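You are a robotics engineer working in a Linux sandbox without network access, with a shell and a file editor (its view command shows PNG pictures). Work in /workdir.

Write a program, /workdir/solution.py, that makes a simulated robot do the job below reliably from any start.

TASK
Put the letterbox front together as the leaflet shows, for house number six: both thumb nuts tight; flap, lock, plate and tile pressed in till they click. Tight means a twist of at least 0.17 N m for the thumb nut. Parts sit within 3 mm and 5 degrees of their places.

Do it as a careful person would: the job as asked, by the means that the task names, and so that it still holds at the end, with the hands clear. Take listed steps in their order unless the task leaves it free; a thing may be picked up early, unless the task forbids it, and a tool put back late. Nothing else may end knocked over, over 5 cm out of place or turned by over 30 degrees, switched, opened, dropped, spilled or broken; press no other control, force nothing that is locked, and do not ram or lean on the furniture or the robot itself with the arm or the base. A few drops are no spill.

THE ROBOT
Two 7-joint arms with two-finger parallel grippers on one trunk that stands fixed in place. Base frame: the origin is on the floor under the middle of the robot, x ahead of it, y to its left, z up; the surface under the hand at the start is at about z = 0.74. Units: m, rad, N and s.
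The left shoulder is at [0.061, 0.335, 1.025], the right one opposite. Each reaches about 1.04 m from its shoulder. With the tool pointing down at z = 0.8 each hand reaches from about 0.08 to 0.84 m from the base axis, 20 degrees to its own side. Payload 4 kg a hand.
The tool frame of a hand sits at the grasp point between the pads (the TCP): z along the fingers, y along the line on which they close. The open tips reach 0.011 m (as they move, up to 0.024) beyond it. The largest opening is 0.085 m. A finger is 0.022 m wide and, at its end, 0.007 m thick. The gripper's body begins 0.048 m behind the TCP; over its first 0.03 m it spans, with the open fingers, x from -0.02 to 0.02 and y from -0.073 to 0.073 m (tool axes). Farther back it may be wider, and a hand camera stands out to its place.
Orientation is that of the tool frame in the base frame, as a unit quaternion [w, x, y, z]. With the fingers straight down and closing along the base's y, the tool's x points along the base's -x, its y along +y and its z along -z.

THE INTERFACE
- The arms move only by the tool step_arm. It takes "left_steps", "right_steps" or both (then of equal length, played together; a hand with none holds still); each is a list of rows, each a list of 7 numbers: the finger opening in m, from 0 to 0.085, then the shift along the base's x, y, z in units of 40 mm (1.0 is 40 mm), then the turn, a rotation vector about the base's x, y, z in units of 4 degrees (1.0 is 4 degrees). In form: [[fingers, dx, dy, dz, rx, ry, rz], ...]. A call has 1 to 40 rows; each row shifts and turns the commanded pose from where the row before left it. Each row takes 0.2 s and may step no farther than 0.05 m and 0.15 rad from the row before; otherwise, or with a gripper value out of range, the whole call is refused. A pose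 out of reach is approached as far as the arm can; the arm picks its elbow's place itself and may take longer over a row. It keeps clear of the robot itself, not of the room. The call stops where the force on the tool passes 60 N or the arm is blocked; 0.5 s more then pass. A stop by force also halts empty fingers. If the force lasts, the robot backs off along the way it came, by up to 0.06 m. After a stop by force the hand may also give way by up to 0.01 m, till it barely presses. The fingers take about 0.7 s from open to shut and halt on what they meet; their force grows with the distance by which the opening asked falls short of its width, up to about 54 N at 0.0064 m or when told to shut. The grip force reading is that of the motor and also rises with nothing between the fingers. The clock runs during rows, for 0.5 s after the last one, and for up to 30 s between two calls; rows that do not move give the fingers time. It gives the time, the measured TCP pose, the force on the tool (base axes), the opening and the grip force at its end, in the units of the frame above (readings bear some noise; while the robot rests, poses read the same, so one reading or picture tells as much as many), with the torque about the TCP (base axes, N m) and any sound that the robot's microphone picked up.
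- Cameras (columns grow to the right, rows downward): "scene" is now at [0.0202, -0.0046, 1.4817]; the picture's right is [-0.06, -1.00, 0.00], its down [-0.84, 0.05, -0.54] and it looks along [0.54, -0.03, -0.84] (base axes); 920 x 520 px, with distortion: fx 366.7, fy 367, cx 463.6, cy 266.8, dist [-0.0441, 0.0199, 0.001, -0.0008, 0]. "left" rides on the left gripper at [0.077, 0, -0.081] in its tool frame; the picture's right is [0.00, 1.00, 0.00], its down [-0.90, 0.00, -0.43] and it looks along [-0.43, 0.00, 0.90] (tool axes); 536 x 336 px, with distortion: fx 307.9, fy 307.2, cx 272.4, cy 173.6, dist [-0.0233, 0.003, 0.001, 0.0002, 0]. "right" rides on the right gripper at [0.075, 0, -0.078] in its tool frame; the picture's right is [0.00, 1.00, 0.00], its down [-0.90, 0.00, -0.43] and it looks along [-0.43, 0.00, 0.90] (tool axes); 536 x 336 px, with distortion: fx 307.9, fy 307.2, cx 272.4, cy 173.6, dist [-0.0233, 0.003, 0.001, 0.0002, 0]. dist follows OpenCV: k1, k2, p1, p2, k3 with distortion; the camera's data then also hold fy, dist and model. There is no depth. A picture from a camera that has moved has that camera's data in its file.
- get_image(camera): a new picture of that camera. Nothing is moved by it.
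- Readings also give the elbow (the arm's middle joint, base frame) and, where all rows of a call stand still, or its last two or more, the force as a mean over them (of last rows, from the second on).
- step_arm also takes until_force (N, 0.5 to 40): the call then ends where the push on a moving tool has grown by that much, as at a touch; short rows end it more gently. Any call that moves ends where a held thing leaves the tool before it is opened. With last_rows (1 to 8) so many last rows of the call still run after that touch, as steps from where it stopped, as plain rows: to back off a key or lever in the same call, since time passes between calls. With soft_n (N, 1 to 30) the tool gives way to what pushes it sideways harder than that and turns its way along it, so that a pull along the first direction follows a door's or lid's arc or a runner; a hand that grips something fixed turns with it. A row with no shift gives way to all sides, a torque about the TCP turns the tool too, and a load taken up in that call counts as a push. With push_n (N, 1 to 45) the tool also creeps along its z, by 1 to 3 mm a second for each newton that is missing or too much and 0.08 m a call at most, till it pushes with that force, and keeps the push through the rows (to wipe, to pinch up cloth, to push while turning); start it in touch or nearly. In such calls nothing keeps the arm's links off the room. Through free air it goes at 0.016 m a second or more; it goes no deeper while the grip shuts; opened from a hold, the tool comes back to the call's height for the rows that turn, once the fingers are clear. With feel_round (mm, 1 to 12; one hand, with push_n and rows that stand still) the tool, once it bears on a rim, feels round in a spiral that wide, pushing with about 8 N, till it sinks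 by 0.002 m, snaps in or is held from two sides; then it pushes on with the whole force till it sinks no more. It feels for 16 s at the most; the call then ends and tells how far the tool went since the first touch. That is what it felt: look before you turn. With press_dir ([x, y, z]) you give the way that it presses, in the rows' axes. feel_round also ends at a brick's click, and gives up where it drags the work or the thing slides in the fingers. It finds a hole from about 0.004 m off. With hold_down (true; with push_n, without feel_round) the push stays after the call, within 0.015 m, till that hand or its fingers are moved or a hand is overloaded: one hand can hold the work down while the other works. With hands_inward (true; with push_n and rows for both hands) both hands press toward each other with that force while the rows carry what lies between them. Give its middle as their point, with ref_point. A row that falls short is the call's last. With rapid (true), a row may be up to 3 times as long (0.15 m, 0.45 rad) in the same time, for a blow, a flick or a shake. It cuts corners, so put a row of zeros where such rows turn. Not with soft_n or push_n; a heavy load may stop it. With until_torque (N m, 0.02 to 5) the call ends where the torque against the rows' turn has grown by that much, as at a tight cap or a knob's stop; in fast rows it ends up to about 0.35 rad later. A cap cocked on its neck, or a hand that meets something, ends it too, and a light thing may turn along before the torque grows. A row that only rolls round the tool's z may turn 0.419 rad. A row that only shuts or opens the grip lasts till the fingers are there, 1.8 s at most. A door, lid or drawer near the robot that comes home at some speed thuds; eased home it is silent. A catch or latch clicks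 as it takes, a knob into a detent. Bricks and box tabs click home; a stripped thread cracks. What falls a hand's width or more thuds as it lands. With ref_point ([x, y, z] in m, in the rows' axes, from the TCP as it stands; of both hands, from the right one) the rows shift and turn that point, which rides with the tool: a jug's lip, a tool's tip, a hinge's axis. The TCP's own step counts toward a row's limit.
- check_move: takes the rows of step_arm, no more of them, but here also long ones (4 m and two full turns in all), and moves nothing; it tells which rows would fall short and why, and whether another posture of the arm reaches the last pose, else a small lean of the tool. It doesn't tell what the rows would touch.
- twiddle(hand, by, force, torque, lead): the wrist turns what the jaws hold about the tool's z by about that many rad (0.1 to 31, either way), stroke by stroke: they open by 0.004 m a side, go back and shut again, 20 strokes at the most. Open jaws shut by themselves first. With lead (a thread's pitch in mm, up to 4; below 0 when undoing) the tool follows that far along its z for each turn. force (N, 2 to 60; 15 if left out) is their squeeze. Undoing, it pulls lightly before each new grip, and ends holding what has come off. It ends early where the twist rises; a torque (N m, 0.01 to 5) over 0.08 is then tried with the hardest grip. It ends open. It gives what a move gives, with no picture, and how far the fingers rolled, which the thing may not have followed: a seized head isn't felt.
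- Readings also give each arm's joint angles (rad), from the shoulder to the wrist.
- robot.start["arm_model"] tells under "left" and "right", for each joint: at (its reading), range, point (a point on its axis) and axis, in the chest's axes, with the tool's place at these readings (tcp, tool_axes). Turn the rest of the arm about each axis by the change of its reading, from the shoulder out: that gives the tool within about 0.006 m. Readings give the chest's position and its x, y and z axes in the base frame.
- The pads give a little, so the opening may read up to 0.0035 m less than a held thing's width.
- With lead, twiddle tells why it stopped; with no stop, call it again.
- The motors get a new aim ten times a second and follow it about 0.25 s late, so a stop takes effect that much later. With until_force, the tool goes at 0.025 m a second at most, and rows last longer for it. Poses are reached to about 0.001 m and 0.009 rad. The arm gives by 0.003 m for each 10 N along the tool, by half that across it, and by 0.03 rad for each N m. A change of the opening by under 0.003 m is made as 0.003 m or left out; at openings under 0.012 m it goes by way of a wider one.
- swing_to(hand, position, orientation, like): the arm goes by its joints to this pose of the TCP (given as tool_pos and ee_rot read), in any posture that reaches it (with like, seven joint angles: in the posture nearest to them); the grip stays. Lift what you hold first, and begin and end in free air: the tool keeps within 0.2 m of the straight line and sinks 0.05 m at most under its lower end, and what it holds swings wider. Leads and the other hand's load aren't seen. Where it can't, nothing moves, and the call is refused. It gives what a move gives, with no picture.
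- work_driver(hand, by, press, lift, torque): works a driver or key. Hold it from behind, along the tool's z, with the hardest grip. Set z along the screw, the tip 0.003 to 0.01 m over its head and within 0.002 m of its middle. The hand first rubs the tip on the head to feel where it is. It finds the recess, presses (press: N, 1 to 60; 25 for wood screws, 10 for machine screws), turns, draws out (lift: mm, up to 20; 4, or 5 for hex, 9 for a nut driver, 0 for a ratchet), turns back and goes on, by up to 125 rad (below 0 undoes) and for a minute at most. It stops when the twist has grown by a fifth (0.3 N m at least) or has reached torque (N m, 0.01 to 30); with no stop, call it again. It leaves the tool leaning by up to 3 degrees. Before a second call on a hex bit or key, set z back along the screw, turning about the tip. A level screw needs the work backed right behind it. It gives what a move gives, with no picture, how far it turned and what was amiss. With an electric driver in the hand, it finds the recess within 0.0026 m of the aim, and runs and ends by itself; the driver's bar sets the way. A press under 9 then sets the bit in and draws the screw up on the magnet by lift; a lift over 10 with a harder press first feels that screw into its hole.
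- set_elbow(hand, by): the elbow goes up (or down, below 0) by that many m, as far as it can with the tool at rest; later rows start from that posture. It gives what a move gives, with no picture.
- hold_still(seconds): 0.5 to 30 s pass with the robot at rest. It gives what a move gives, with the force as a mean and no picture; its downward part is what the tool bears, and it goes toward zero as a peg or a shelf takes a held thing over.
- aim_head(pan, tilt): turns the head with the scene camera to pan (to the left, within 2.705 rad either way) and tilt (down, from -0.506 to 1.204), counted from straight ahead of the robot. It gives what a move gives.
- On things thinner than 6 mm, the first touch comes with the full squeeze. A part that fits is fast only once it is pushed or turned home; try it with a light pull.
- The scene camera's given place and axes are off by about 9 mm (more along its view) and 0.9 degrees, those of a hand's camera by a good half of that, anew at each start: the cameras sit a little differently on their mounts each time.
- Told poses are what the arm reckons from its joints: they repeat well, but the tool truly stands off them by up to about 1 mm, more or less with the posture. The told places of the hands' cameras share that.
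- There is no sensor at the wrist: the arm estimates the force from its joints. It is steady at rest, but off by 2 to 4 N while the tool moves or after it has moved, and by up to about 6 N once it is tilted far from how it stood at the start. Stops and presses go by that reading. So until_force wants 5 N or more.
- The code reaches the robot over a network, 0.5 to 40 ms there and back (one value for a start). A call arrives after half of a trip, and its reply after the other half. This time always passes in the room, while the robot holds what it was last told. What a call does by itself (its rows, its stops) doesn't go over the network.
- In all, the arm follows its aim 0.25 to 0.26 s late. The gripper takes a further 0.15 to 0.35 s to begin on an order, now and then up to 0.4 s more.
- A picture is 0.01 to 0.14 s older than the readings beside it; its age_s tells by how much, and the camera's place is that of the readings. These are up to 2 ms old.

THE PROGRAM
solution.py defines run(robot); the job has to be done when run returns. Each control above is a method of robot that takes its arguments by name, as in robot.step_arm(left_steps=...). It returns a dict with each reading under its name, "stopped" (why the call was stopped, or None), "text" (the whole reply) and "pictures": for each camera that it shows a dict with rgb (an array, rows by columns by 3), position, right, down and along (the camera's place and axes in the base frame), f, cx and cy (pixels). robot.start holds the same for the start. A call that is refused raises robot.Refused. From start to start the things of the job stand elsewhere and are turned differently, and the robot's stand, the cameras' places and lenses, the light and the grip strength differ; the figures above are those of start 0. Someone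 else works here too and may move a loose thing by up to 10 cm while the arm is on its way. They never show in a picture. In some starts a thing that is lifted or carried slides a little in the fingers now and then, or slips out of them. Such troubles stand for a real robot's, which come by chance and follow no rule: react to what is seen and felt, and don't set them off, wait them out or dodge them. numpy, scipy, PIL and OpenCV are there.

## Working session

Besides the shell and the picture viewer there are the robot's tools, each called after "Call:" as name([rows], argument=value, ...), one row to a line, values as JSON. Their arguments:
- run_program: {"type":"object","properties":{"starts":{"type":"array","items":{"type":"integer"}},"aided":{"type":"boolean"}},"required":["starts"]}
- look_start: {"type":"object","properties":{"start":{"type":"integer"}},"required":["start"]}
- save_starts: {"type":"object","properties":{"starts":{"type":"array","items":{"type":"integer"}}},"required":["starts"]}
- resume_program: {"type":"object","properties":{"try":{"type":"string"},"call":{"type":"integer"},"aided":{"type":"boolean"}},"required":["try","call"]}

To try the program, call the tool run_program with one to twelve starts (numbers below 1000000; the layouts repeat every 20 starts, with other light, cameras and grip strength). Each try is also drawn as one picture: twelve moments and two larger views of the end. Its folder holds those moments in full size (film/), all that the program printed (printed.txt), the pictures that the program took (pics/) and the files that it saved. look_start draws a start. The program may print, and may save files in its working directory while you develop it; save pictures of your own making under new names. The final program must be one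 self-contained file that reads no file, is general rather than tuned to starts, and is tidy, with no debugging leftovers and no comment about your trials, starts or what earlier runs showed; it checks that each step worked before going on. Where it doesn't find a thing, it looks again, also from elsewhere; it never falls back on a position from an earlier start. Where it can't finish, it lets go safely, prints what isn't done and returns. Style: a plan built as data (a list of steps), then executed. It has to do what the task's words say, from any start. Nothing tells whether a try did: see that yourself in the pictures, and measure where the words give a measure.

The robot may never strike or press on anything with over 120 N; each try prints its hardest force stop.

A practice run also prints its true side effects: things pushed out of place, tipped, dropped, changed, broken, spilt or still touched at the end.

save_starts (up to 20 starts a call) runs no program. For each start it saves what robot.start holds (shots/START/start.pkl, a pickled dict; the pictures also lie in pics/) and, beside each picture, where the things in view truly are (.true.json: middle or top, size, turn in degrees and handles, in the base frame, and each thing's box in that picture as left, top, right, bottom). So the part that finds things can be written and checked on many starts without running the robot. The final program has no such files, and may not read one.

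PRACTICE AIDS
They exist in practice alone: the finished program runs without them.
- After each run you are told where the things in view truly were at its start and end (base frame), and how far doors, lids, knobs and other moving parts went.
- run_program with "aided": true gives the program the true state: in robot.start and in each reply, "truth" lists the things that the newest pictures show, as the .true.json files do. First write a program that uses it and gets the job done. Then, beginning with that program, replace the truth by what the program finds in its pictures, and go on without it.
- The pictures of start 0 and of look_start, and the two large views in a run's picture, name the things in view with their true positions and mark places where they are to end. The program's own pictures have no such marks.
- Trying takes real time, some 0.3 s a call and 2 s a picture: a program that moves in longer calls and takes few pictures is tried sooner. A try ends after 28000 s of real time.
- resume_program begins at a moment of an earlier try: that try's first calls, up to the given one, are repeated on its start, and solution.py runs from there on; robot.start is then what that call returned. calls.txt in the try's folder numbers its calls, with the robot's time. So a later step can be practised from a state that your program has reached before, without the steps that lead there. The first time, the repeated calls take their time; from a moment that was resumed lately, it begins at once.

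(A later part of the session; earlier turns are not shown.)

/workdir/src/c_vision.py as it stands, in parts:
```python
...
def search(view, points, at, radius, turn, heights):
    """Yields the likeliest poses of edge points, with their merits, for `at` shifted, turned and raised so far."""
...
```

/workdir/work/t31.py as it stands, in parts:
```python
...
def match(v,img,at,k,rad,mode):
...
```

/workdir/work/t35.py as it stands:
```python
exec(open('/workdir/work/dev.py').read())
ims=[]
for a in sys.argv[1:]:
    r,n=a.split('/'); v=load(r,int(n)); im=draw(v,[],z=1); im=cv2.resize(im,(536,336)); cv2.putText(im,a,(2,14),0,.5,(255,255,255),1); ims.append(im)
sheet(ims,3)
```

View /workdir/work/a.png

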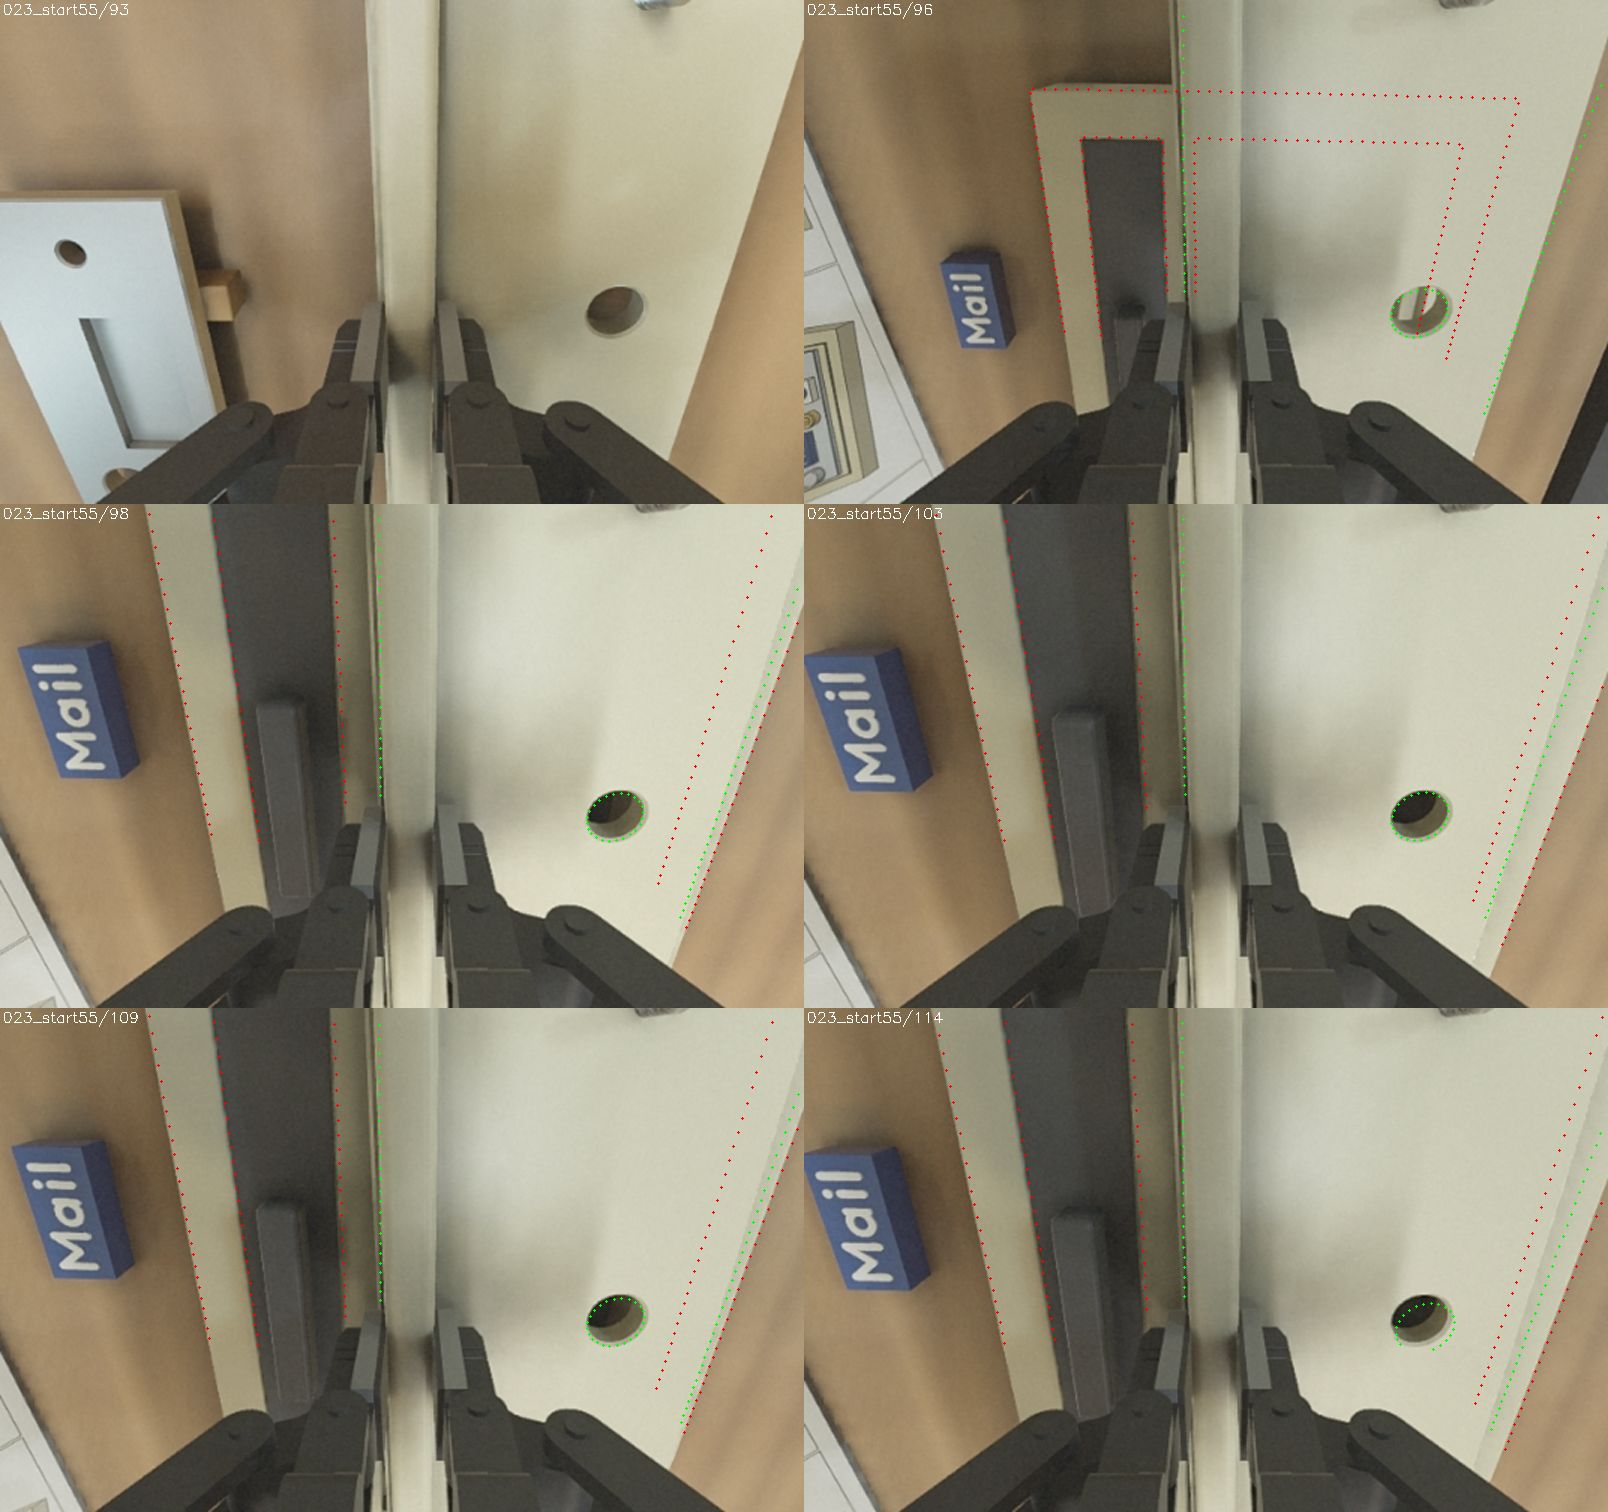

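```bash
cd /workdir; ls runs/024_start68/p1[2-6]?.pkl | xargs -n1 basename | tr '\n' ' '; python3 work/t35.py 024_start68/142 024_start68/150 024_start68/158 024_start68/164 024_start68/121 024_start68/155 ; python3 - <<'E'
import re,glob
import numpy as np
rows=[]
for f in sorted(glob.glob('/workdir/runs/02*_start*/log.txt')):
    L=open(f).read().split('\n'); seq=[]
    for i,l in enumerate(L):
        m=re.match(r'  \[(\d+)\] \S+ twidd (\w) \{.*?\} \[(.*?)\] F.* j \[(.*?)\] (.*)',l)
        if m:
            p=list(map(float,m.group(3).split())); r=float(re.search(r'rolled: ([\d.]+)',l).group(1)); s=int(re.search(r'strokes: (\d+)',l).group(1))
            seq.append((p,r,s))
            if 'stopped' in l:
                if len(seq)>1:
                    d=np.array(p[:2])-seq[-2][0][:2]
                    rows.append(f"{f.split('/')[3][1:].replace('_start','/')} n{len(seq)} z {seq[-2][0][2]:.0f}>{p[2]:.0f} d{np.hypot(*d):.0f} r{r:.1f}/{s} T{sum(x[1] for x in seq):.0f}")
                seq=[]
for i in range(0,len(rows),4): print(' | '.join(rows[i:i+4]))
E
```

```text
p122.pkl p127.pkl p132.pkl p135.pkl p137.pkl p142.pkl p150.pkl p155.pkl p158.pkl p161.pkl p164.pkl p168.pkl 20/44 n3 z 810>808 d0 r7.9/5 T38 | 20/44 n3 z 810>808 d1 r7.4/5 T38 | 20/50 n3 z 812>812 d1 r7.0/5 T38 | 20/50 n3 z 813>813 d9 r8.8/5 T39
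20/52 n3 z 809>808 d1 r8.7/5 T38 | 20/52 n3 z 811>809 d1 r8.3/5 T38 | 20/53 n3 z 814>814 d2 r10.5/6 T38 | 20/53 n3 z 811>809 d1 r8.3/5 T38
20/54 n3 z 810>808 d1 r10.1/6 T38 | 20/54 n3 z 810>809 d0 r9.6/6 T38 | 20/55 n3 z 810>808 d1 r8.7/5 T38 | 20/55 n3 z 809>808 d1 r10.1/6 T38
20/56 n3 z 811>811 d0 r7.4/5 T38 | 20/56 n3 z 811>810 d1 r5.2/4 T38 | 20/57 n3 z 810>808 d1 r9.7/6 T38 | 20/57 n3 z 810>809 d2 r7.4/5 T38
20/59 n3 z 812>812 d1 r8.3/5 T38 | 20/59 n3 z 809>808 d0 r10.1/6 T38 | 21/42 n3 z 812>812 d1 r5.2/4 T38 | 21/42 n3 z 809>808 d0 r9.9/6 T38
21/43 n3 z 808>808 d1 r8.8/5 T38 | 21/43 n3 z 809>808 d1 r8.8/5 T38 | 21/47 n3 z 810>809 d2 r7.0/5 T38 | 21/51 n3 z 811>809 d0 r8.3/5 T38
21/51 n3 z 813>812 d2 r8.8/5 T38 | 21/58 n3 z 810>808 d0 r8.3/5 T38 | 21/58 n3 z 812>810 d1 r9.7/6 T38 | 22/40 n3 z 813>812 d1 r8.8/5 T38
22/40 n3 z 810>808 d1 r10.1/6 T38 | 22/41 n3 z 813>812 d1 r8.3/5 T38 | 22/41 n3 z 812>811 d0 r10.5/6 T38 | 22/42 n3 z 812>812 d0 r8.8/5 T38
22/42 n3 z 817>816 d2 r9.7/6 T42 | 22/43 n3 z 811>808 d1 r10.8/6 T38 | 22/44 n3 z 810>808 d1 r10.1/6 T38 | 22/44 n3 z 808>808 d0 r8.7/5 T38
22/45 n3 z 811>810 d0 r10.1/6 T38 | 22/45 n3 z 809>808 d1 r8.3/5 T38 | 22/46 n3 z 812>812 d1 r10.1/6 T38 | 22/46 n3 z 810>808 d1 r8.8/5 T37
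22/47 n3 z 812>810 d1 r8.3/5 T38 | 22/47 n3 z 808>808 d0 r8.9/5 T37 | 22/48 n3 z 812>812 d1 r10.4/6 T38 | 22/48 n3 z 812>811 d0 r7.9/5 T38
22/49 n3 z 810>809 d0 r5.6/4 T38 | 23/50 n3 z 811>809 d1 r9.9/6 T38 | 23/52 n3 z 812>810 d0 r10.5/6 T38 | 23/52 n3 z 808>808 d1 r5.2/4 T38
23/53 n3 z 810>808 d1 r8.3/5 T38 | 23/53 n3 z 810>808 d0 r9.7/6 T38 | 23/54 n3 z 810>808 d1 r8.3/5 T38 | 23/54 n3 z 809>808 d0 r8.8/5 T37
23/55 n3 z 810>809 d0 r7.9/5 T38 | 23/55 n3 z 810>809 d0 r9.7/6 T38 | 23/56 n3 z 810>809 d2 r10.6/6 T38 | 23/56 n3 z 809>808 d1 r8.3/5 T38
23/57 n3 z 813>812 d1 r5.2/4 T37 | 23/57 n3 z 810>809 d1 r5.6/4 T38 | 24/60 n3 z 813>813 d1 r7.1/5 T38 | 24/60 n3 z 814>814 d1 r8.6/5 T37
24/61 n3 z 813>812 d0 r9.7/6 T38 | 24/61 n3 z 809>808 d1 r11.0/6 T38 | 24/62 n3 z 813>812 d0 r7.9/5 T37 | 24/62 n3 z 812>811 d1 r8.8/5 T38
24/63 n3 z 812>809 d1 r8.8/5 T38 | 24/63 n3 z 811>809 d1 r8.3/5 T38 | 24/64 n3 z 813>812 d1 r8.3/5 T38 | 24/64 n3 z 811>809 d1 r9.9/6 T38
24/65 n3 z 810>809 d1 r9.7/7 T37 | 24/65 n3 z 810>809 d0 r9.5/6 T38 | 24/67 n3 z 810>809 d0 r8.3/5 T38 | 24/67 n3 z 812>811 d2 r8.3/5 T38
24/68 n3 z 810>817 d9 r9.7/6 T37 | 24/68 n3 z 813>813 d1 r10.1/6 T38 | 24/69 n3 z 811>811 d1 r6.5/5 T38 | 24/69 n3 z 810>808 d0 r9.7/6 T38
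24/70 n3 z 812>811 d1 r7.0/5 T38 | 24/70 n3 z 810>808 d1 r9.7/6 T38Traceback (most recent call last):
  File "/workdir/work/t35.py", line 4, in <module>
    r,n=a.split('/'); v=load(r,int(n)); im=draw(v,[],z=1); im=cv2.resize(im,(536,336)); cv2.putText(im,a,(2,14),0,.5,(255,255,255),1); ims.append(im)
                        ~~~~^^^^^^^^^^
  File "<string>", line 8, in load
IndexError: list index out of range
```

```bash
cd /workdir; ls; wc -l src/*.py; cat work/mk.sh; cat work/lg.sh; cat work/t35.py | head -60
```

```text
__pycache__
pics
runs
shots
solution.py
src
start0
work
   80 src/a_geom.py
  116 src/b_shapes.py
  256 src/c_vision.py
  148 src/d_finder.py
  193 src/e_arm.py
  250 src/f_parts.py
  371 src/g_bench.py
  551 src/h_job.py
 1965 total
#!/bin/bash
cd /workdir; cat src/[a-x]_*.py work/dbg.py "$@" > solution.py; python3 -m py_compile solution.py
#!/bin/bash
# lg.sh RUN FROM TO : compact log between calls
awk -v a="$2" -v b="$3" '{ if (match($0,/^  \[[0-9]+\]/)) { n=substr($0,4,RLENGTH-4)+0 } if (n>=a && n<=b) print }' /workdir/runs/$1/log.txt | grep -v "\] picture\|aim_h\|# spot \(nut\|lock\|tile\|plate\)" | sed -E 's/ j \[[^]]*\]//; s/^  //; s/step_ //; s/the force on the tool changed by.*/touch/; s/\{.until_force.: 6\}/UF/' | cut -c1-${4:-170}
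exec(open('/workdir/work/dev.py').read())
ims=[]
for a in sys.argv[1:]:
    r,n=a.split('/'); v=load(r,int(n)); im=draw(v,[],z=1); im=cv2.resize(im,(536,336)); cv2.putText(im,a,(2,14),0,.5,(255,255,255),1); ims.append(im)
sheet(ims,3)
```

```bash
cd /workdir; cat src/h_job.py
```

```text
# ---------------------------------------------------------------- the job

AWKWARD, HARD = 16.0, 40.0              # efforts that are worth avoiding, and that are too great
IN_HAND = (1, 0.3, 3, 0.2, 0.5, 0.3)    # the pads let a part slide along them, hardly more


class Job(Bench):

    def begin(self, step):
        self.step, self.wanted, self.doubted, self.before, self.bumps = step, None, False, None, []
        self.clicks = self.link.clicks  # those heard before this step
        self.balks = 0                  # how often the fingers have failed to get round its part
        self.rolled = 0.0               # how far it has been screwed down

    # ---- taking and leaving

    def room(self, tree, thing, grip):
        """The least room that the hand has when it is about to grip a thing."""
        return self.gaps(tree, [thing.at @ grip.at], hand_balls(grip.width + 14)).min()

    def takes(self, tree, thing, ways):
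        """Those of the ways to grip a thing that leave the fingers room, the easiest first: cost, arm, grip."""
        return sorted(((grip.cost + self.effort(tree, arm, thing.at @ grip.at, grip.width + 14), arm, grip)
                       for grip in ways if self.room(tree, thing, grip) > -2 for arm in self.arms),
                      key=lambda take: take[0])

    def carries(self, tree, step, thing):
        """The ways to take a thing to its seat: cost, arm, the tool's poses on the way, the grip, the spin."""
        part, seat = PARTS[step.kind], self.seat_of(step)
        options = []
        for cost, arm, grip in self.takes(tree, thing, grips(thing)):
            pick = thing.at @ grip.at
            for spin in part.spins if cost < HARD else ():
                put = seat @ flat(z=part.sunk, yaw=spin) @ inv(thing.own) @ pick
                extra = abs(arm.winding(put) - arm.winding(pick)) / 200 + (step.kind == "lock" and spin % 180 > 0)
                options.append((cost + extra + self.effort(tree, arm, put, grip.width + 8), arm,
                                [raised(pick, 30), pick, raised(put, 45), put], grip, spin))
        return options

    def grasp(self, thing, grip):
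        """Shuts the fingers on a thing, after a last look from close by."""
        arm = self.arm
        arm.opening = min(85.0, grip.width + (14 if self.room(self.obstacles(thing), thing, grip) > 3 else 9))
        hover = max(28, cloud(thing.shape)[:, 2].max() + 10 - apply(grip.at, (0, 0, tip_reach(grip.width)))[2]) + 6 * thing.askew
        self.travel(thing.at @ flat(z=hover) @ grip.at)
        if not (thing.askew and thing.kind == "nut"):
            self.sight(arm.look(), thing, 8, 4)
        goal = thing.at @ grip.at
        self.balks += 1
        arm.go(thing.at @ flat(z=hover - 6) @ grip.at)
        if thing.askew and thing.kind in ("panel", "nut"):
            felt = arm.lower(thing.at @ flat(z=-10) @ grip.at)
            arm.move(raised(arm.tool, 1 + tip_reach(grip.width) - tip_reach(arm.opening)) if felt else raised(goal, -3))
        elif not arm.lower(goal):
            arm.settle(goal)
        elif apart(arm.tool, goal)[0] > (7 if thing.askew else 3):
            self.bumps.append(apply(arm.tool, hand_balls(arm.opening)[:4, :3]))
            raise Failed(f"the fingers met something over the {thing.kind}")
        tips = apply(arm.tool, hand_balls(arm.opening)[:4, :3])
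        arm.grip(0)
        if abs(arm.width - grip.width) > (7 if thing.askew else 2.5):
            self.bumps.append(tips)
            raise Failed(f"the fingers did not close on the {thing.kind}")
        self.balks, self.bumps = 0, []

    def take_up(self, thing):
        """Lifts the thing on which the fingers are shut."""
        arm = self.arm
        self.loose.remove(thing)
        if thing.rest:
            self.loose = [other for other in self.loose if other.kind != "rest"] + [Thing("rest", raised(thing.at, -thing.rest))]
        arm.load = replace(thing, at=inv(arm.tool) @ thing.at)
        self.origin = arm.tool
        arm.lift(30)

    def release(self):
        arm = self.arm
        self.wanted.at = arm.tool @ arm.load.at
        arm.grip(arm.width + 8)
        arm.load = None
        arm.lift(45)

    def set_down(self, goal):
        """Takes what the hand holds to where the tool's pose is `goal`, lowers it till it bears, and lets go."""
        self.travel(raised(goal, 30))
        self.arm.lower(raised(goal, -4))
        self.release()

    def let_go(self):
        """Frees the hand at work after a mishap; what it still holds goes back where it was taken from."""
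        arm = self.arm
        if arm and arm.load:
            self.wanted.at = arm.tool @ arm.load.at
            arm.grip(0)
            if arm.width > 4:
                with suppress(Failed):
                    arm.lift(30)
                    self.set_down(self.origin)
            if arm.load and arm.width > 4:
                arm.lower(raised(arm.tool, min(0, self.origin[2, 3] - arm.tool[2, 3])))
            arm.load = None
        if arm and arm.opening < arm.width + 3:
            arm.grip(arm.width + 10)
        if arm and arm.tool[2, 3] < TABLE + 130:
            arm.move(raised(arm.tool, 60))

    def drag(self, thing):
        """Draws a part that the fingers cannot get round to a freer place, with their shut tips pressed on its top."""
        tree, clutter, ground = self.obstacles(thing), cKDTree(self.clutter), self.ground(thing, thing.at, 200)

        def slid(shift):
            return replace(thing, at=rested(thing.shape, flat(*(thing.at[:3, 3] + shift)[:2], TABLE, yaw_of(thing.at)), ground))

        def merit(shift):
            way = [slid(shift * part) for part in np.linspace(0, 1, 6)]
            climb = max(there.at[2, 3] for there in way) - way[0].at[2, 3]
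            room = max(self.room(tree, way[-1], grip) for grip in grips(thing) or handles(thing))
            clear = clutter.query(way[-1].points())[0].min()
            return min(room, 8) + min(clear, 20) - norm(shift) / 15 - tilt_of(way[-1].at) / 4 - 2 * climb

        shift = max((apply(flat(yaw=heading), (distance, 0, 0)) for heading in ANY_WAY for distance in (25, 45, 70)), key=merit)
        points = thing.points(2)
        top = points[np.argmax(points[:, 2] - norm(points[:, :2] - thing.at[:2, 3], axis=1) / 2)]
        start, _ = self.nearest(lambda arm: [[arm.eased(pinch(point, 0, yaw), point) for point in (top, top + shift)]
                                             for yaw in ANY_WAY], 0.0)
        note("drag", thing.kind, shift, merit(shift), top)
        arm = self.arm
        self.travel(raised(start, 20))
        arm.lower(raised(start, -12))
        arm.move(pose(shift) @ arm.tool, step=3, push_n=8, press_dir=DOWNWARD)
        arm.aim, self.balks, self.bumps, thing.at = None, 0, [], slid(shift).at
        arm.lift(45)

    def relay(self, thing):
        """Lays a part that lies awkwardly on free table, turned a quarter over if it is not the right way up.

        Tells whether there was a way to do so.
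        """
        tree, starts, options = self.obstacles(thing), [], []
        for cost, arm, grip in self.takes(tree, thing, handles(thing)):
            for roll in (0,) if thing.askew or grips(thing) else (-90, 90):
                laid = turned_over(thing.shape, turn_of(pose(turn=grip.at[:3, 1] * roll) @ thing.shape.own))
                tool = laid.own @ inv(thing.shape.own) @ grip.at
                if (not roll or laid.own[2, 2] > thing.shape.own[2, 2] + 0.5) and tilt_of(tool @ DOWN) < 61:
                    extra = self.effort(tree, arm, flat(*thing.at[:3, 3]) @ tool, 85) / 20 - (grip.cost if roll else 0)
                    starts.append((cost + extra, arm, grip, laid, tool))
        grid = [flat(x, y, TABLE, yaw) for x in range(280, 700, 40) for y in range(-400, 440, 40) for yaw in range(0, 360, 15)]
        for cost, arm, grip, laid, tool in sorted(starts, key=lambda start: start[0])[:6]:
            pick, points = thing.at @ grip.at, cloud(laid, 20)
            rooms = tree.query([apply(at, points) for at in grid], distance_upper_bound=45)[0].min(1).clip(0, 45)
            costs = (45 - rooms) / 2 + 100 * (rooms < 7) + [apart(at @ tool, pick)[0] / 60 for at in grid]
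            for index in np.argsort(costs)[:250]:
                put = grid[index] @ tool
                extra = self.effort(tree, arm, put, grip.width + 8) + abs(arm.winding(put) - arm.winding(pick)) / 200
                options.append((cost + costs[index] + extra, arm, [raised(pick, 30), pick, raised(put, 45), put], grip))
        choice = self.choose(options)
        if choice:
            self.grasp(thing, choice[3])
            self.take_up(thing)
            self.set_down(choice[2][-1])
        return bool(choice)

    def shift(self, thing, trouble, distances, turns):
        """Moves a thing to a near, free place on the table at which `trouble(its pose)` is less, if there is one."""
        tree, points = self.obstacles(thing), cloud(thing.shape, 15)

        def room(poses):
            return tree.query(np.vstack([apply(at, points) for at in poses]), distance_upper_bound=30)[0].min()

        needed, now = min(11.0, room([thing.at]) - 2), trouble(thing.at)
        starts, options, least = self.takes(tree, thing, handles(thing, True)), [], now
        for distance in distances:
            for heading, turn in itertools.product(ANY_WAY if distance else (0,), turns):
                ahead = apply(flat(yaw=heading), (distance, 0, 0))
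                way = [pose(ahead * part) @ thing.at @ flat(yaw=turn * part) for part in np.linspace(0, 1, 9)]
                later = trouble(way[-1]) if room(way[-1:]) > needed else now
                hops = (1, 50) if later < now - 4 else ()
                hop = next((hop for hop in hops if room([raised(at, hop) for at in way]) > needed), None)
                for cost, arm, grip in starts[:8] if hop else ():
                    poses = [raised(at, hop) @ grip.at for at in way[::4]] + [way[-1] @ grip.at]
                    if abs(arm.winding(poses[0]) + turn) < 180:
                        cost += later + hop / 10 + distance / 50 + self.effort(tree, arm, poses[-1], grip.width + 14)
                        options.append((cost, arm, poses, grip, way[-1]))
                        least = min(least, later)
            if least < AWKWARD - 4:
                break
        choice = self.choose(options, 2 * HARD)
        if choice:
            _, arm, poses, grip, target = choice
            self.grasp(thing, grip)
            arm.go(*poses[:-1], step=12)
            arm.lower(poses[-1])
            arm.grip(grip.width + 14)
            arm.lift(45)
            thing.at = target
        return bool(choice)

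    def draw_frame_near(self, step):
        """Slides the frame a little, if a hand could not stand upright over each of the studs."""
        def trouble(frame):
            places = [frame @ flat(x, -34, 73) @ DOWN for x in (-86, 86)]
            return max(0, max(min(arm.stretch(at) for arm in self.arms) for at in places) - 705)

        if trouble(self.frame) > AWKWARD:
            thing = Thing("frame", self.frame)
            if self.shift(thing, trouble, (20, 30, 40), (0,)):
                self.measure_frame([thing.at, self.frame])

    def ready(self, step):
        """Gives the way to take a step's part to its seat, after moving it about till there is one; none if it is there."""
        for _ in range(6):
            if self.lies_in_seat(step):
                return None
            thing = self.wanted
            tree = self.obstacles(thing)

            def trouble(at):
                return min((way[0] for way in self.carries(tree, step, replace(thing, at=at))), default=HARD)

            note("direct", trouble(thing.at), thing.askew, self.balks)
            turns = (0,) if thing.round else range(-150, 151, 30)
            usual = grips(thing) and not thing.askew
            if self.balks > 1:
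                self.drag(thing)
            elif not (usual and trouble(thing.at) > AWKWARD and self.shift(thing, trouble, (0, 40, 80, 130, 200), turns)):
                way = usual and self.choose(self.carries(tree, step, thing), HARD)
                if way:
                    return way
                if not self.relay(thing):
                    self.drag(thing)
            self.loose = [other for other in self.loose if other is not thing]
            self.hunt(step.kind, [thing.at])
        raise Failed(f"no hand can take the {step.kind} to its place")

    def fetch(self, thing, grip):
        """Takes a part up, and measures how it sits in the hand."""
        arm = self.arm
        self.grasp(thing, grip)
        view = arm.look()
        centred, along = view.tool @ inv(grip.at), unit(view.tool[:2, 0])
        slid = along * (along @ (thing.at - centred)[:2, 3])
        start = flat(*centred[:2, 3] + slid, thing.at[2, 3], yaw_of(centred))
        if thing.shape.bodies:
            thing.at, share = refine(view, thing.shape, start, LYING[:5] + (0.1,))
        else:
            thing.at, share = locate(view, thing.shape, start, LYING, 2, 1.5)
        note("gripped", thing.kind, thing.at, share, "offset", inv(view.tool @ inv(grip.at)) @ thing.at)
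        self.seen = inv(view.tool) @ refine(view, thing.shape, thing.at, IN_HAND)[0]
        self.take_up(thing)

    def check_load(self):
        """Looks at what the hand holds, follows it if its edges show that it has slid, and gives the picture."""
        arm, load = self.arm, self.arm.load
        if abs(arm.width - PARTS[load.kind].width) > 3:
            raise Failed(f"the {load.kind} slipped out of the fingers")
        view = arm.look()
        if load.shape.edges:
            before = view.tool @ self.seen
            at, share = max((refine(view, load.shape, raised(before, -drop), IN_HAND) for drop in (0, 2, 4, 6, 9, 12, -3)),
                            key=lambda result: result[1] - 0.02 * apart(result[0], before)[0])
            note("held", load.kind, inv(before) @ at, share)
            rise = at[2, 3] - before[2, 3]
            if share > 0.45 and abs(rise) > 2.2:
                load.at, self.seen = (inv(view.tool) @ raised(view.tool @ held, rise) for held in (load.at, self.seen))
                note("SLID", rise)
        return view

    # ---- fitting

    def height(self, step):
        """How high the held part stands over its seat."""
        return (inv(self.seat_of(step)) @ self.arm.tool @ self.arm.load.own)[2, 3]

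    def land(self, step, spin, feel):
        """Brings the held part down into its hole, feeling for it if need be, and tells whether it went in."""
        arm, part = self.arm, PARTS[step.kind]

        def over(height):
            return self.seat_of(step) @ flat(z=height, yaw=spin) @ inv(arm.load.own)

        high = over(TABLE + 85 - self.seat_of(step)[2, 3])
        if arm.load.long:   # it would hide the frame
            high = pose(65 * unit(high[:3, 0] * (1, 1, 0))) @ high
            high = arm.eased(high, high[:3, 3])
        self.travel(high)
        self.follow_frame(self.check_load())
        self.travel(over(part.rim + 9))
        view = self.check_load()
        if not arm.load.long:
            self.follow_frame(view)
        arm.settle(over(part.rim + 6), np.ptp(cloud(SHAPES[step.kind])[:, 0]) / 2)
        arm.lower(raised(arm.tool, -part.rim - 10))
        note("landed", self.height(step), inv(self.seat_of(step)) @ arm.tool @ arm.load.own)
        self.follow_frame(arm.look())
        if feel or self.height(step) > part.sunk:
            arm.feel()
            if step.kind == "panel":    # one of its holes may have found its stud and the other not
                note("before wiggle", self.height(step), inv(self.seat_of(step)) @ arm.tool @ arm.load.own)
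                turns = [0] * 2 + [0.7] * 3 + [-0.7] * 6 + [0.7] * 3 + [0] * 2
                arm.play([arm.row(turn=(0, 0, turn)) for turn in turns], push_n=10, press_dir=DOWNWARD)
            note("felt", self.height(step), inv(self.seat_of(step)) @ arm.tool @ arm.load.own)
        return part.astray < self.height(step) < part.sunk + 0.7

    def push(self):
        """Pushes down harder and harder till a click is heard, eases off, and tells whether it was."""
        arm, touch = self.arm, self.arm.tool
        idle = arm.reading("ft_force")[2]
        for depth in np.arange(4, 56, 2.5):
            if (self.link.clicks > self.clicks or arm.reading("ft_force")[2] > 50 or arm.tool[2, 3] < touch[2, 3] - 22
                    or arm.move(raised(touch, -depth))):
                break
        note("pushed", idle, arm.reading("ft_force"), arm.tool[2, 3] - touch[2, 3], self.link.clicks - self.clicks)
        arm.move(flat(z=arm.tool[2, 3] - touch[2, 3]) @ touch)
        return self.link.clicks > self.clicks

    def insert(self, step, spin):
        """Brings the held part into its hole; what the fingers hold upright they push home at once."""
        pushed = PARTS[step.kind].top and step.kind != "lock"
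        for attempt in range(3):
            sunk = self.land(step, spin, pushed and attempt == 1)
            if pushed and self.push() or sunk and (attempt == 2 or not pushed):
                return
            self.arm.lift(15)
        raise Failed(f"the {step.kind} does not go in")

    def lies_in_seat(self, step):
        """Tells whether a step's part has fallen into its hole."""
        part, off = PARTS[step.kind], inv(self.seat_of(step)) @ self.wanted.own
        turn = min(abs(wrap(yaw_of(off) - spin)) for spin in part.spins)
        return (not self.doubted and norm(off[:2, 3]) < (6 if step.kind == "nut" else 3) and off[2, 3] < max(4, part.sunk)
                and tilt_of(off) < (2.5 if self.wanted.long else 10) and (self.wanted.round or turn < 5))

    def put(self, step):
        """Fetches a step's part and leaves it in its hole. A nut stays in the fingers."""
        self.wanted, self.rolled = self.wanted or self.inspect(step.kind), 0.0
        way = self.ready(step)
        if way:
            *_, grip, spin = way
            self.fetch(self.wanted, grip)
            self.insert(step, spin)
        else:
            self.loose.remove(self.wanted)
        self.fitted[step.name] = Thing(step.kind, inv(self.frame) @ self.seat_of(step))
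        if way and step.kind != "nut":
            self.release()

    def misplaced(self, step, what):
        """The failure of a part that turns out to be loose still."""
        self.wanted, self.doubted = Thing(step.kind, self.seat_of(step)), True
        del self.fitted[step.name]
        return Failed(f"the {step.name} {what}")

    def tighten(self, step):
        """Runs the nut down its stud till it is tight."""
        part = PARTS["nut"]
        if not self.arm.load:
            self.follow_frame(self.vantage(self.seat_of(step), 110, ANY_WAY))
            nut = raised(self.seat_of(step), 4)
            goal, = self.nearest(lambda arm: [[nut @ grip.at] for grip in grips(Thing("nut", nut))], part.width + 12)
            self.travel(raised(goal, 30))
            self.arm.lower(goal)
            self.arm.settle(goal)
        arm, arm.load = self.arm, None
        for _ in range(5):
            reply = arm.use("twiddle", by=20.0, force=20, torque=0.28, lead=1.0)
            note("twiddled", [l[:60] for l in reply["text"].splitlines() if l.startswith(("stopped", "fingers"))], arm.tool[2, 3] - self.seat_of(step)[2, 3])
            self.rolled += abs(reply["fingers rolled"])
            if "stopped:" in reply["text"]:
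                break
        arm.grip(part.width + 12)
        arm.lift(45)
        if "on nothing" in reply["text"]:
            raise self.misplaced(step, "is not on its stud")
        if "rose to the torque" not in reply["text"] or self.rolled < 20:
            raise Failed(f"the {step.name} did not get tight")

    def turn_keyway(self, step):
        """Turns the lock, which stands in its hole, till its keyway runs as in the leaflet."""
        part = PARTS["lock"]
        for slack in (1.2, 1.6, 2.0, 2.5, 3.0):
            view = self.vantage(raised(self.seat_of(step), 8), 80, (90, 270))
            self.follow_frame(view)
            lock = raised(self.seat_of(step), 9)
            error, depth = keyway(view, lock)
            note("keyway", error, depth)
            if depth < 0.15:
                raise self.misplaced(step, "does not stand in its hole")
            if abs(error) < slack:
                return
            start, end = self.nearest(lambda arm: [[lock @ pinch(part.tips, part.width, yaw + turn) for turn in (error, 0)]
                                                   for yaw in ANY_WAY], part.width + 12)
            arm = self.arm
            self.travel(raised(start, 25))
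            arm.lower(start)
            arm.settle(start)
            arm.grip(part.width - 2)
            arm.go(end)
            arm.grip(part.width + 12)
            arm.lift(40)
        raise Failed("the lock does not turn into line")

    def press(self, step):
        """Presses a part in with the shut fingers, unless it has clicked already."""
        if self.link.clicks > self.clicks:
            return
        part = PARTS[step.kind]
        top = self.seat_of(step) @ flat(z=part.top)
        goal, = self.nearest(lambda arm: [[arm.eased(top @ pinch((0, 0, 0), 0, yaw), top[:3, 3])] for yaw in ANY_WAY], 0.0)
        arm = self.arm
        self.travel(raised(goal, part.sunk + 12))
        arm.settle(raised(goal, part.sunk + 8))
        arm.lower(raised(goal, -4))
        clicked = self.push()
        arm.lift(40)
        if not clicked:
            raise self.misplaced(step, "did not click")

    def confirm(self, step):
        """Looks, from a second side too if in doubt, whether a step's part sits in its place."""
        height, yaws = (150, (0, 180)) if self.fitted[step.name].long else (110, (90, 270) if step.kind == "lock" else ANY_WAY)
        for rise, turn in ((0, 0), (25, 25)):
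            view = self.vantage(self.seat_of(step), height + rise, np.add(yaws, turn))
            self.follow_frame(view, 16 if step.kind == "nut" else 5)
            seat, thing, others = self.seat_of(step), self.assembly()[step.name], self.occluders(step.name)
            thing.at, share = locate(view, thing.shape, seat, LYING, 4, 0, others=others)
            distance, angle = apart(refine(view, thing.shape, thing.at, FREE, others)[0] if thing.long else thing.at, seat)
            if step.kind == "lock":
                angle = abs(keyway(view, seat)[0])
            note("confirm", step.name, inv(seat) @ thing.at, share, distance, angle, thing.likeness(view) if thing.marked else None)
            if (share > (0.65 if step.kind == "panel" else 0.35) and distance < 4.5 and (angle < 5 or step.kind == "nut")
                    and (not thing.marked or thing.likeness(view) > 0.5)):
                return self.record(step.name, thing.at)
        if Job.tighten not in step.actions and Job.press not in step.actions:
            raise self.misplaced(step, "does not lie in its place")
        print(f"The {step.name} is fast, but it does not look right.")

    # ---- putting things right

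    def check_panel(self, step):
        """Measures where the panel sits on its studs, and puts the hatch right if that has been lifted onto the rim."""
        for _ in range(3 if "panel" in self.fitted else 0):
            view, others = self.measure_frame([self.frame]), self.occluders("panel")
            place = self.place_of("panel")
            at, share = locate(view, SHAPES["panel"], place, FREE, 8, 3, (0, 4), others)
            note("reseat", inv(place) @ at, share)
            if share < 0.5:
                return
            if tilt_of(at) < 1.2:
                level = flat(*at[:2, 3], place[2, 3], yaw_of(at))
                self.record("panel", refine(view, SHAPES["panel"], level, LYING, others)[0])
                note("panel in frame", self.fitted["panel"].at)
                return
            self.lay_back(at @ inv(place))

    def lay_back(self, off):
        """Takes the hatch, which is off its place by a pose, and lays it back into the frame with all that it carries."""
        part, hatch = PARTS["hatch"], self.place_of("hatch")
        start, end = self.nearest(lambda arm: [[off @ hatch @ grip.at, hatch @ grip.at] for grip in
                                               pinches(part.tips, part.width, (0, 180), (0, -16, 16))], part.width + 14)
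        arm = self.arm
        self.travel(raised(start, 25))
        if not arm.lower(raised(start, 2)):
            arm.grip(0)
            arm.go(raised(start, 8), raised(end, 14), step=8)
            arm.lower(raised(end, -2))
            if arm.tool[2, 3] > end[2, 3] + part.sunk:
                arm.feel()
            arm.grip(part.width + 14)
        arm.lift(45)

    def recover(self, step, kinds):
        """Looks over the table anew after a mishap, and for a step's part wherever it is, unless that is in its place."""
        self.loose = [thing for thing in self.loose if thing is not self.wanted]
        moved = self.survey(self.look_over(), kinds)
        lost = [thing for thing in moved if thing.kind == step.kind and step.name not in self.fitted]
        self.loose = [thing for thing in self.loose if thing not in lost]
        self.check_panel(step)
        if step.name not in self.fitted:
            places = [thing.at for thing in lost + [self.wanted] if thing]
            places += [self.bias @ at for at in self.overview.changes(LIES[step.kind][0])]
            self.hunt(step.kind, itertools.chain(places, self.sweep(step.kind)))


@dataclass
class Step:
    name: str
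    kind: str
    base: str           # what carries it
    seat: np.ndarray    # its pose on that
    actions: tuple


LAY = Job.put, Job.confirm
CLICK = Job.put, Job.press, Job.confirm
SCREW = Job.put, Job.tighten, Job.confirm
PLAN = [
    Step("flap", "flap", "frame", flat(0, 58, 26), CLICK),
    Step("hatch", "hatch", "frame", flat(0, -22, 26), LAY),
    Step("panel", "panel", "hatch", flat(0, -12, 9), LAY + (Job.draw_frame_near,)),
    Step("left nut", "nut", "hatch", flat(-86, -12, 17), SCREW),
    Step("right nut", "nut", "hatch", flat(86, -12, 17), SCREW + (Job.check_panel,)),
    Step("lock", "lock", "panel", flat(3, -8, -8.3), (Job.put, Job.turn_keyway, Job.press, Job.confirm)),
    Step("plate", "plate", "panel", flat(-41, 8, 5), CLICK),
    Step("tile", "tile", "panel", flat(46, 0, 5), CLICK),
]
TRIES = 12


def carry_out(job, step):
    """Does a step, looking over the table anew after each mishap. Gives the reason if it cannot."""
    reason, done = None, 0
    job.begin(step)
    for _ in range(TRIES):
        kinds = [other.kind for other in PLAN if other.name not in job.fitted]
        done = max(done, 1) if step.name in job.fitted else 0
        try:
            if job.before and job.frame is not None:
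                job.recover(step, kinds)
            else:
                job.before = job.look_over()
                if job.frame is None:
                    job.survey(job.before, kinds)
            for action in step.actions[done:]:
                action(job, step)
                done += 1
            return None
        except (Failed, ValueError, TypeError, IndexError, cv2.error) as failure:
            reason = str(failure)
            note("FAILED", step.name, reason, trace(failure))
            with suppress(Failed):
                job.let_go()
    return reason


def run(robot):
    job = Job(robot)
    with suppress(Failed):
        job.clear_view()
    for index, step in enumerate(PLAN):
        note("STEP", step.name)
        reason = carry_out(job, step)
        if reason:
            print(f"Not done: {', '.join(rest.name for rest in PLAN[index:])} ({reason}).")
            break
    try:
        job.park()
    except Failed as failure:
        job.let_go()
        print(f"The hands are not parked ({failure}).")
```

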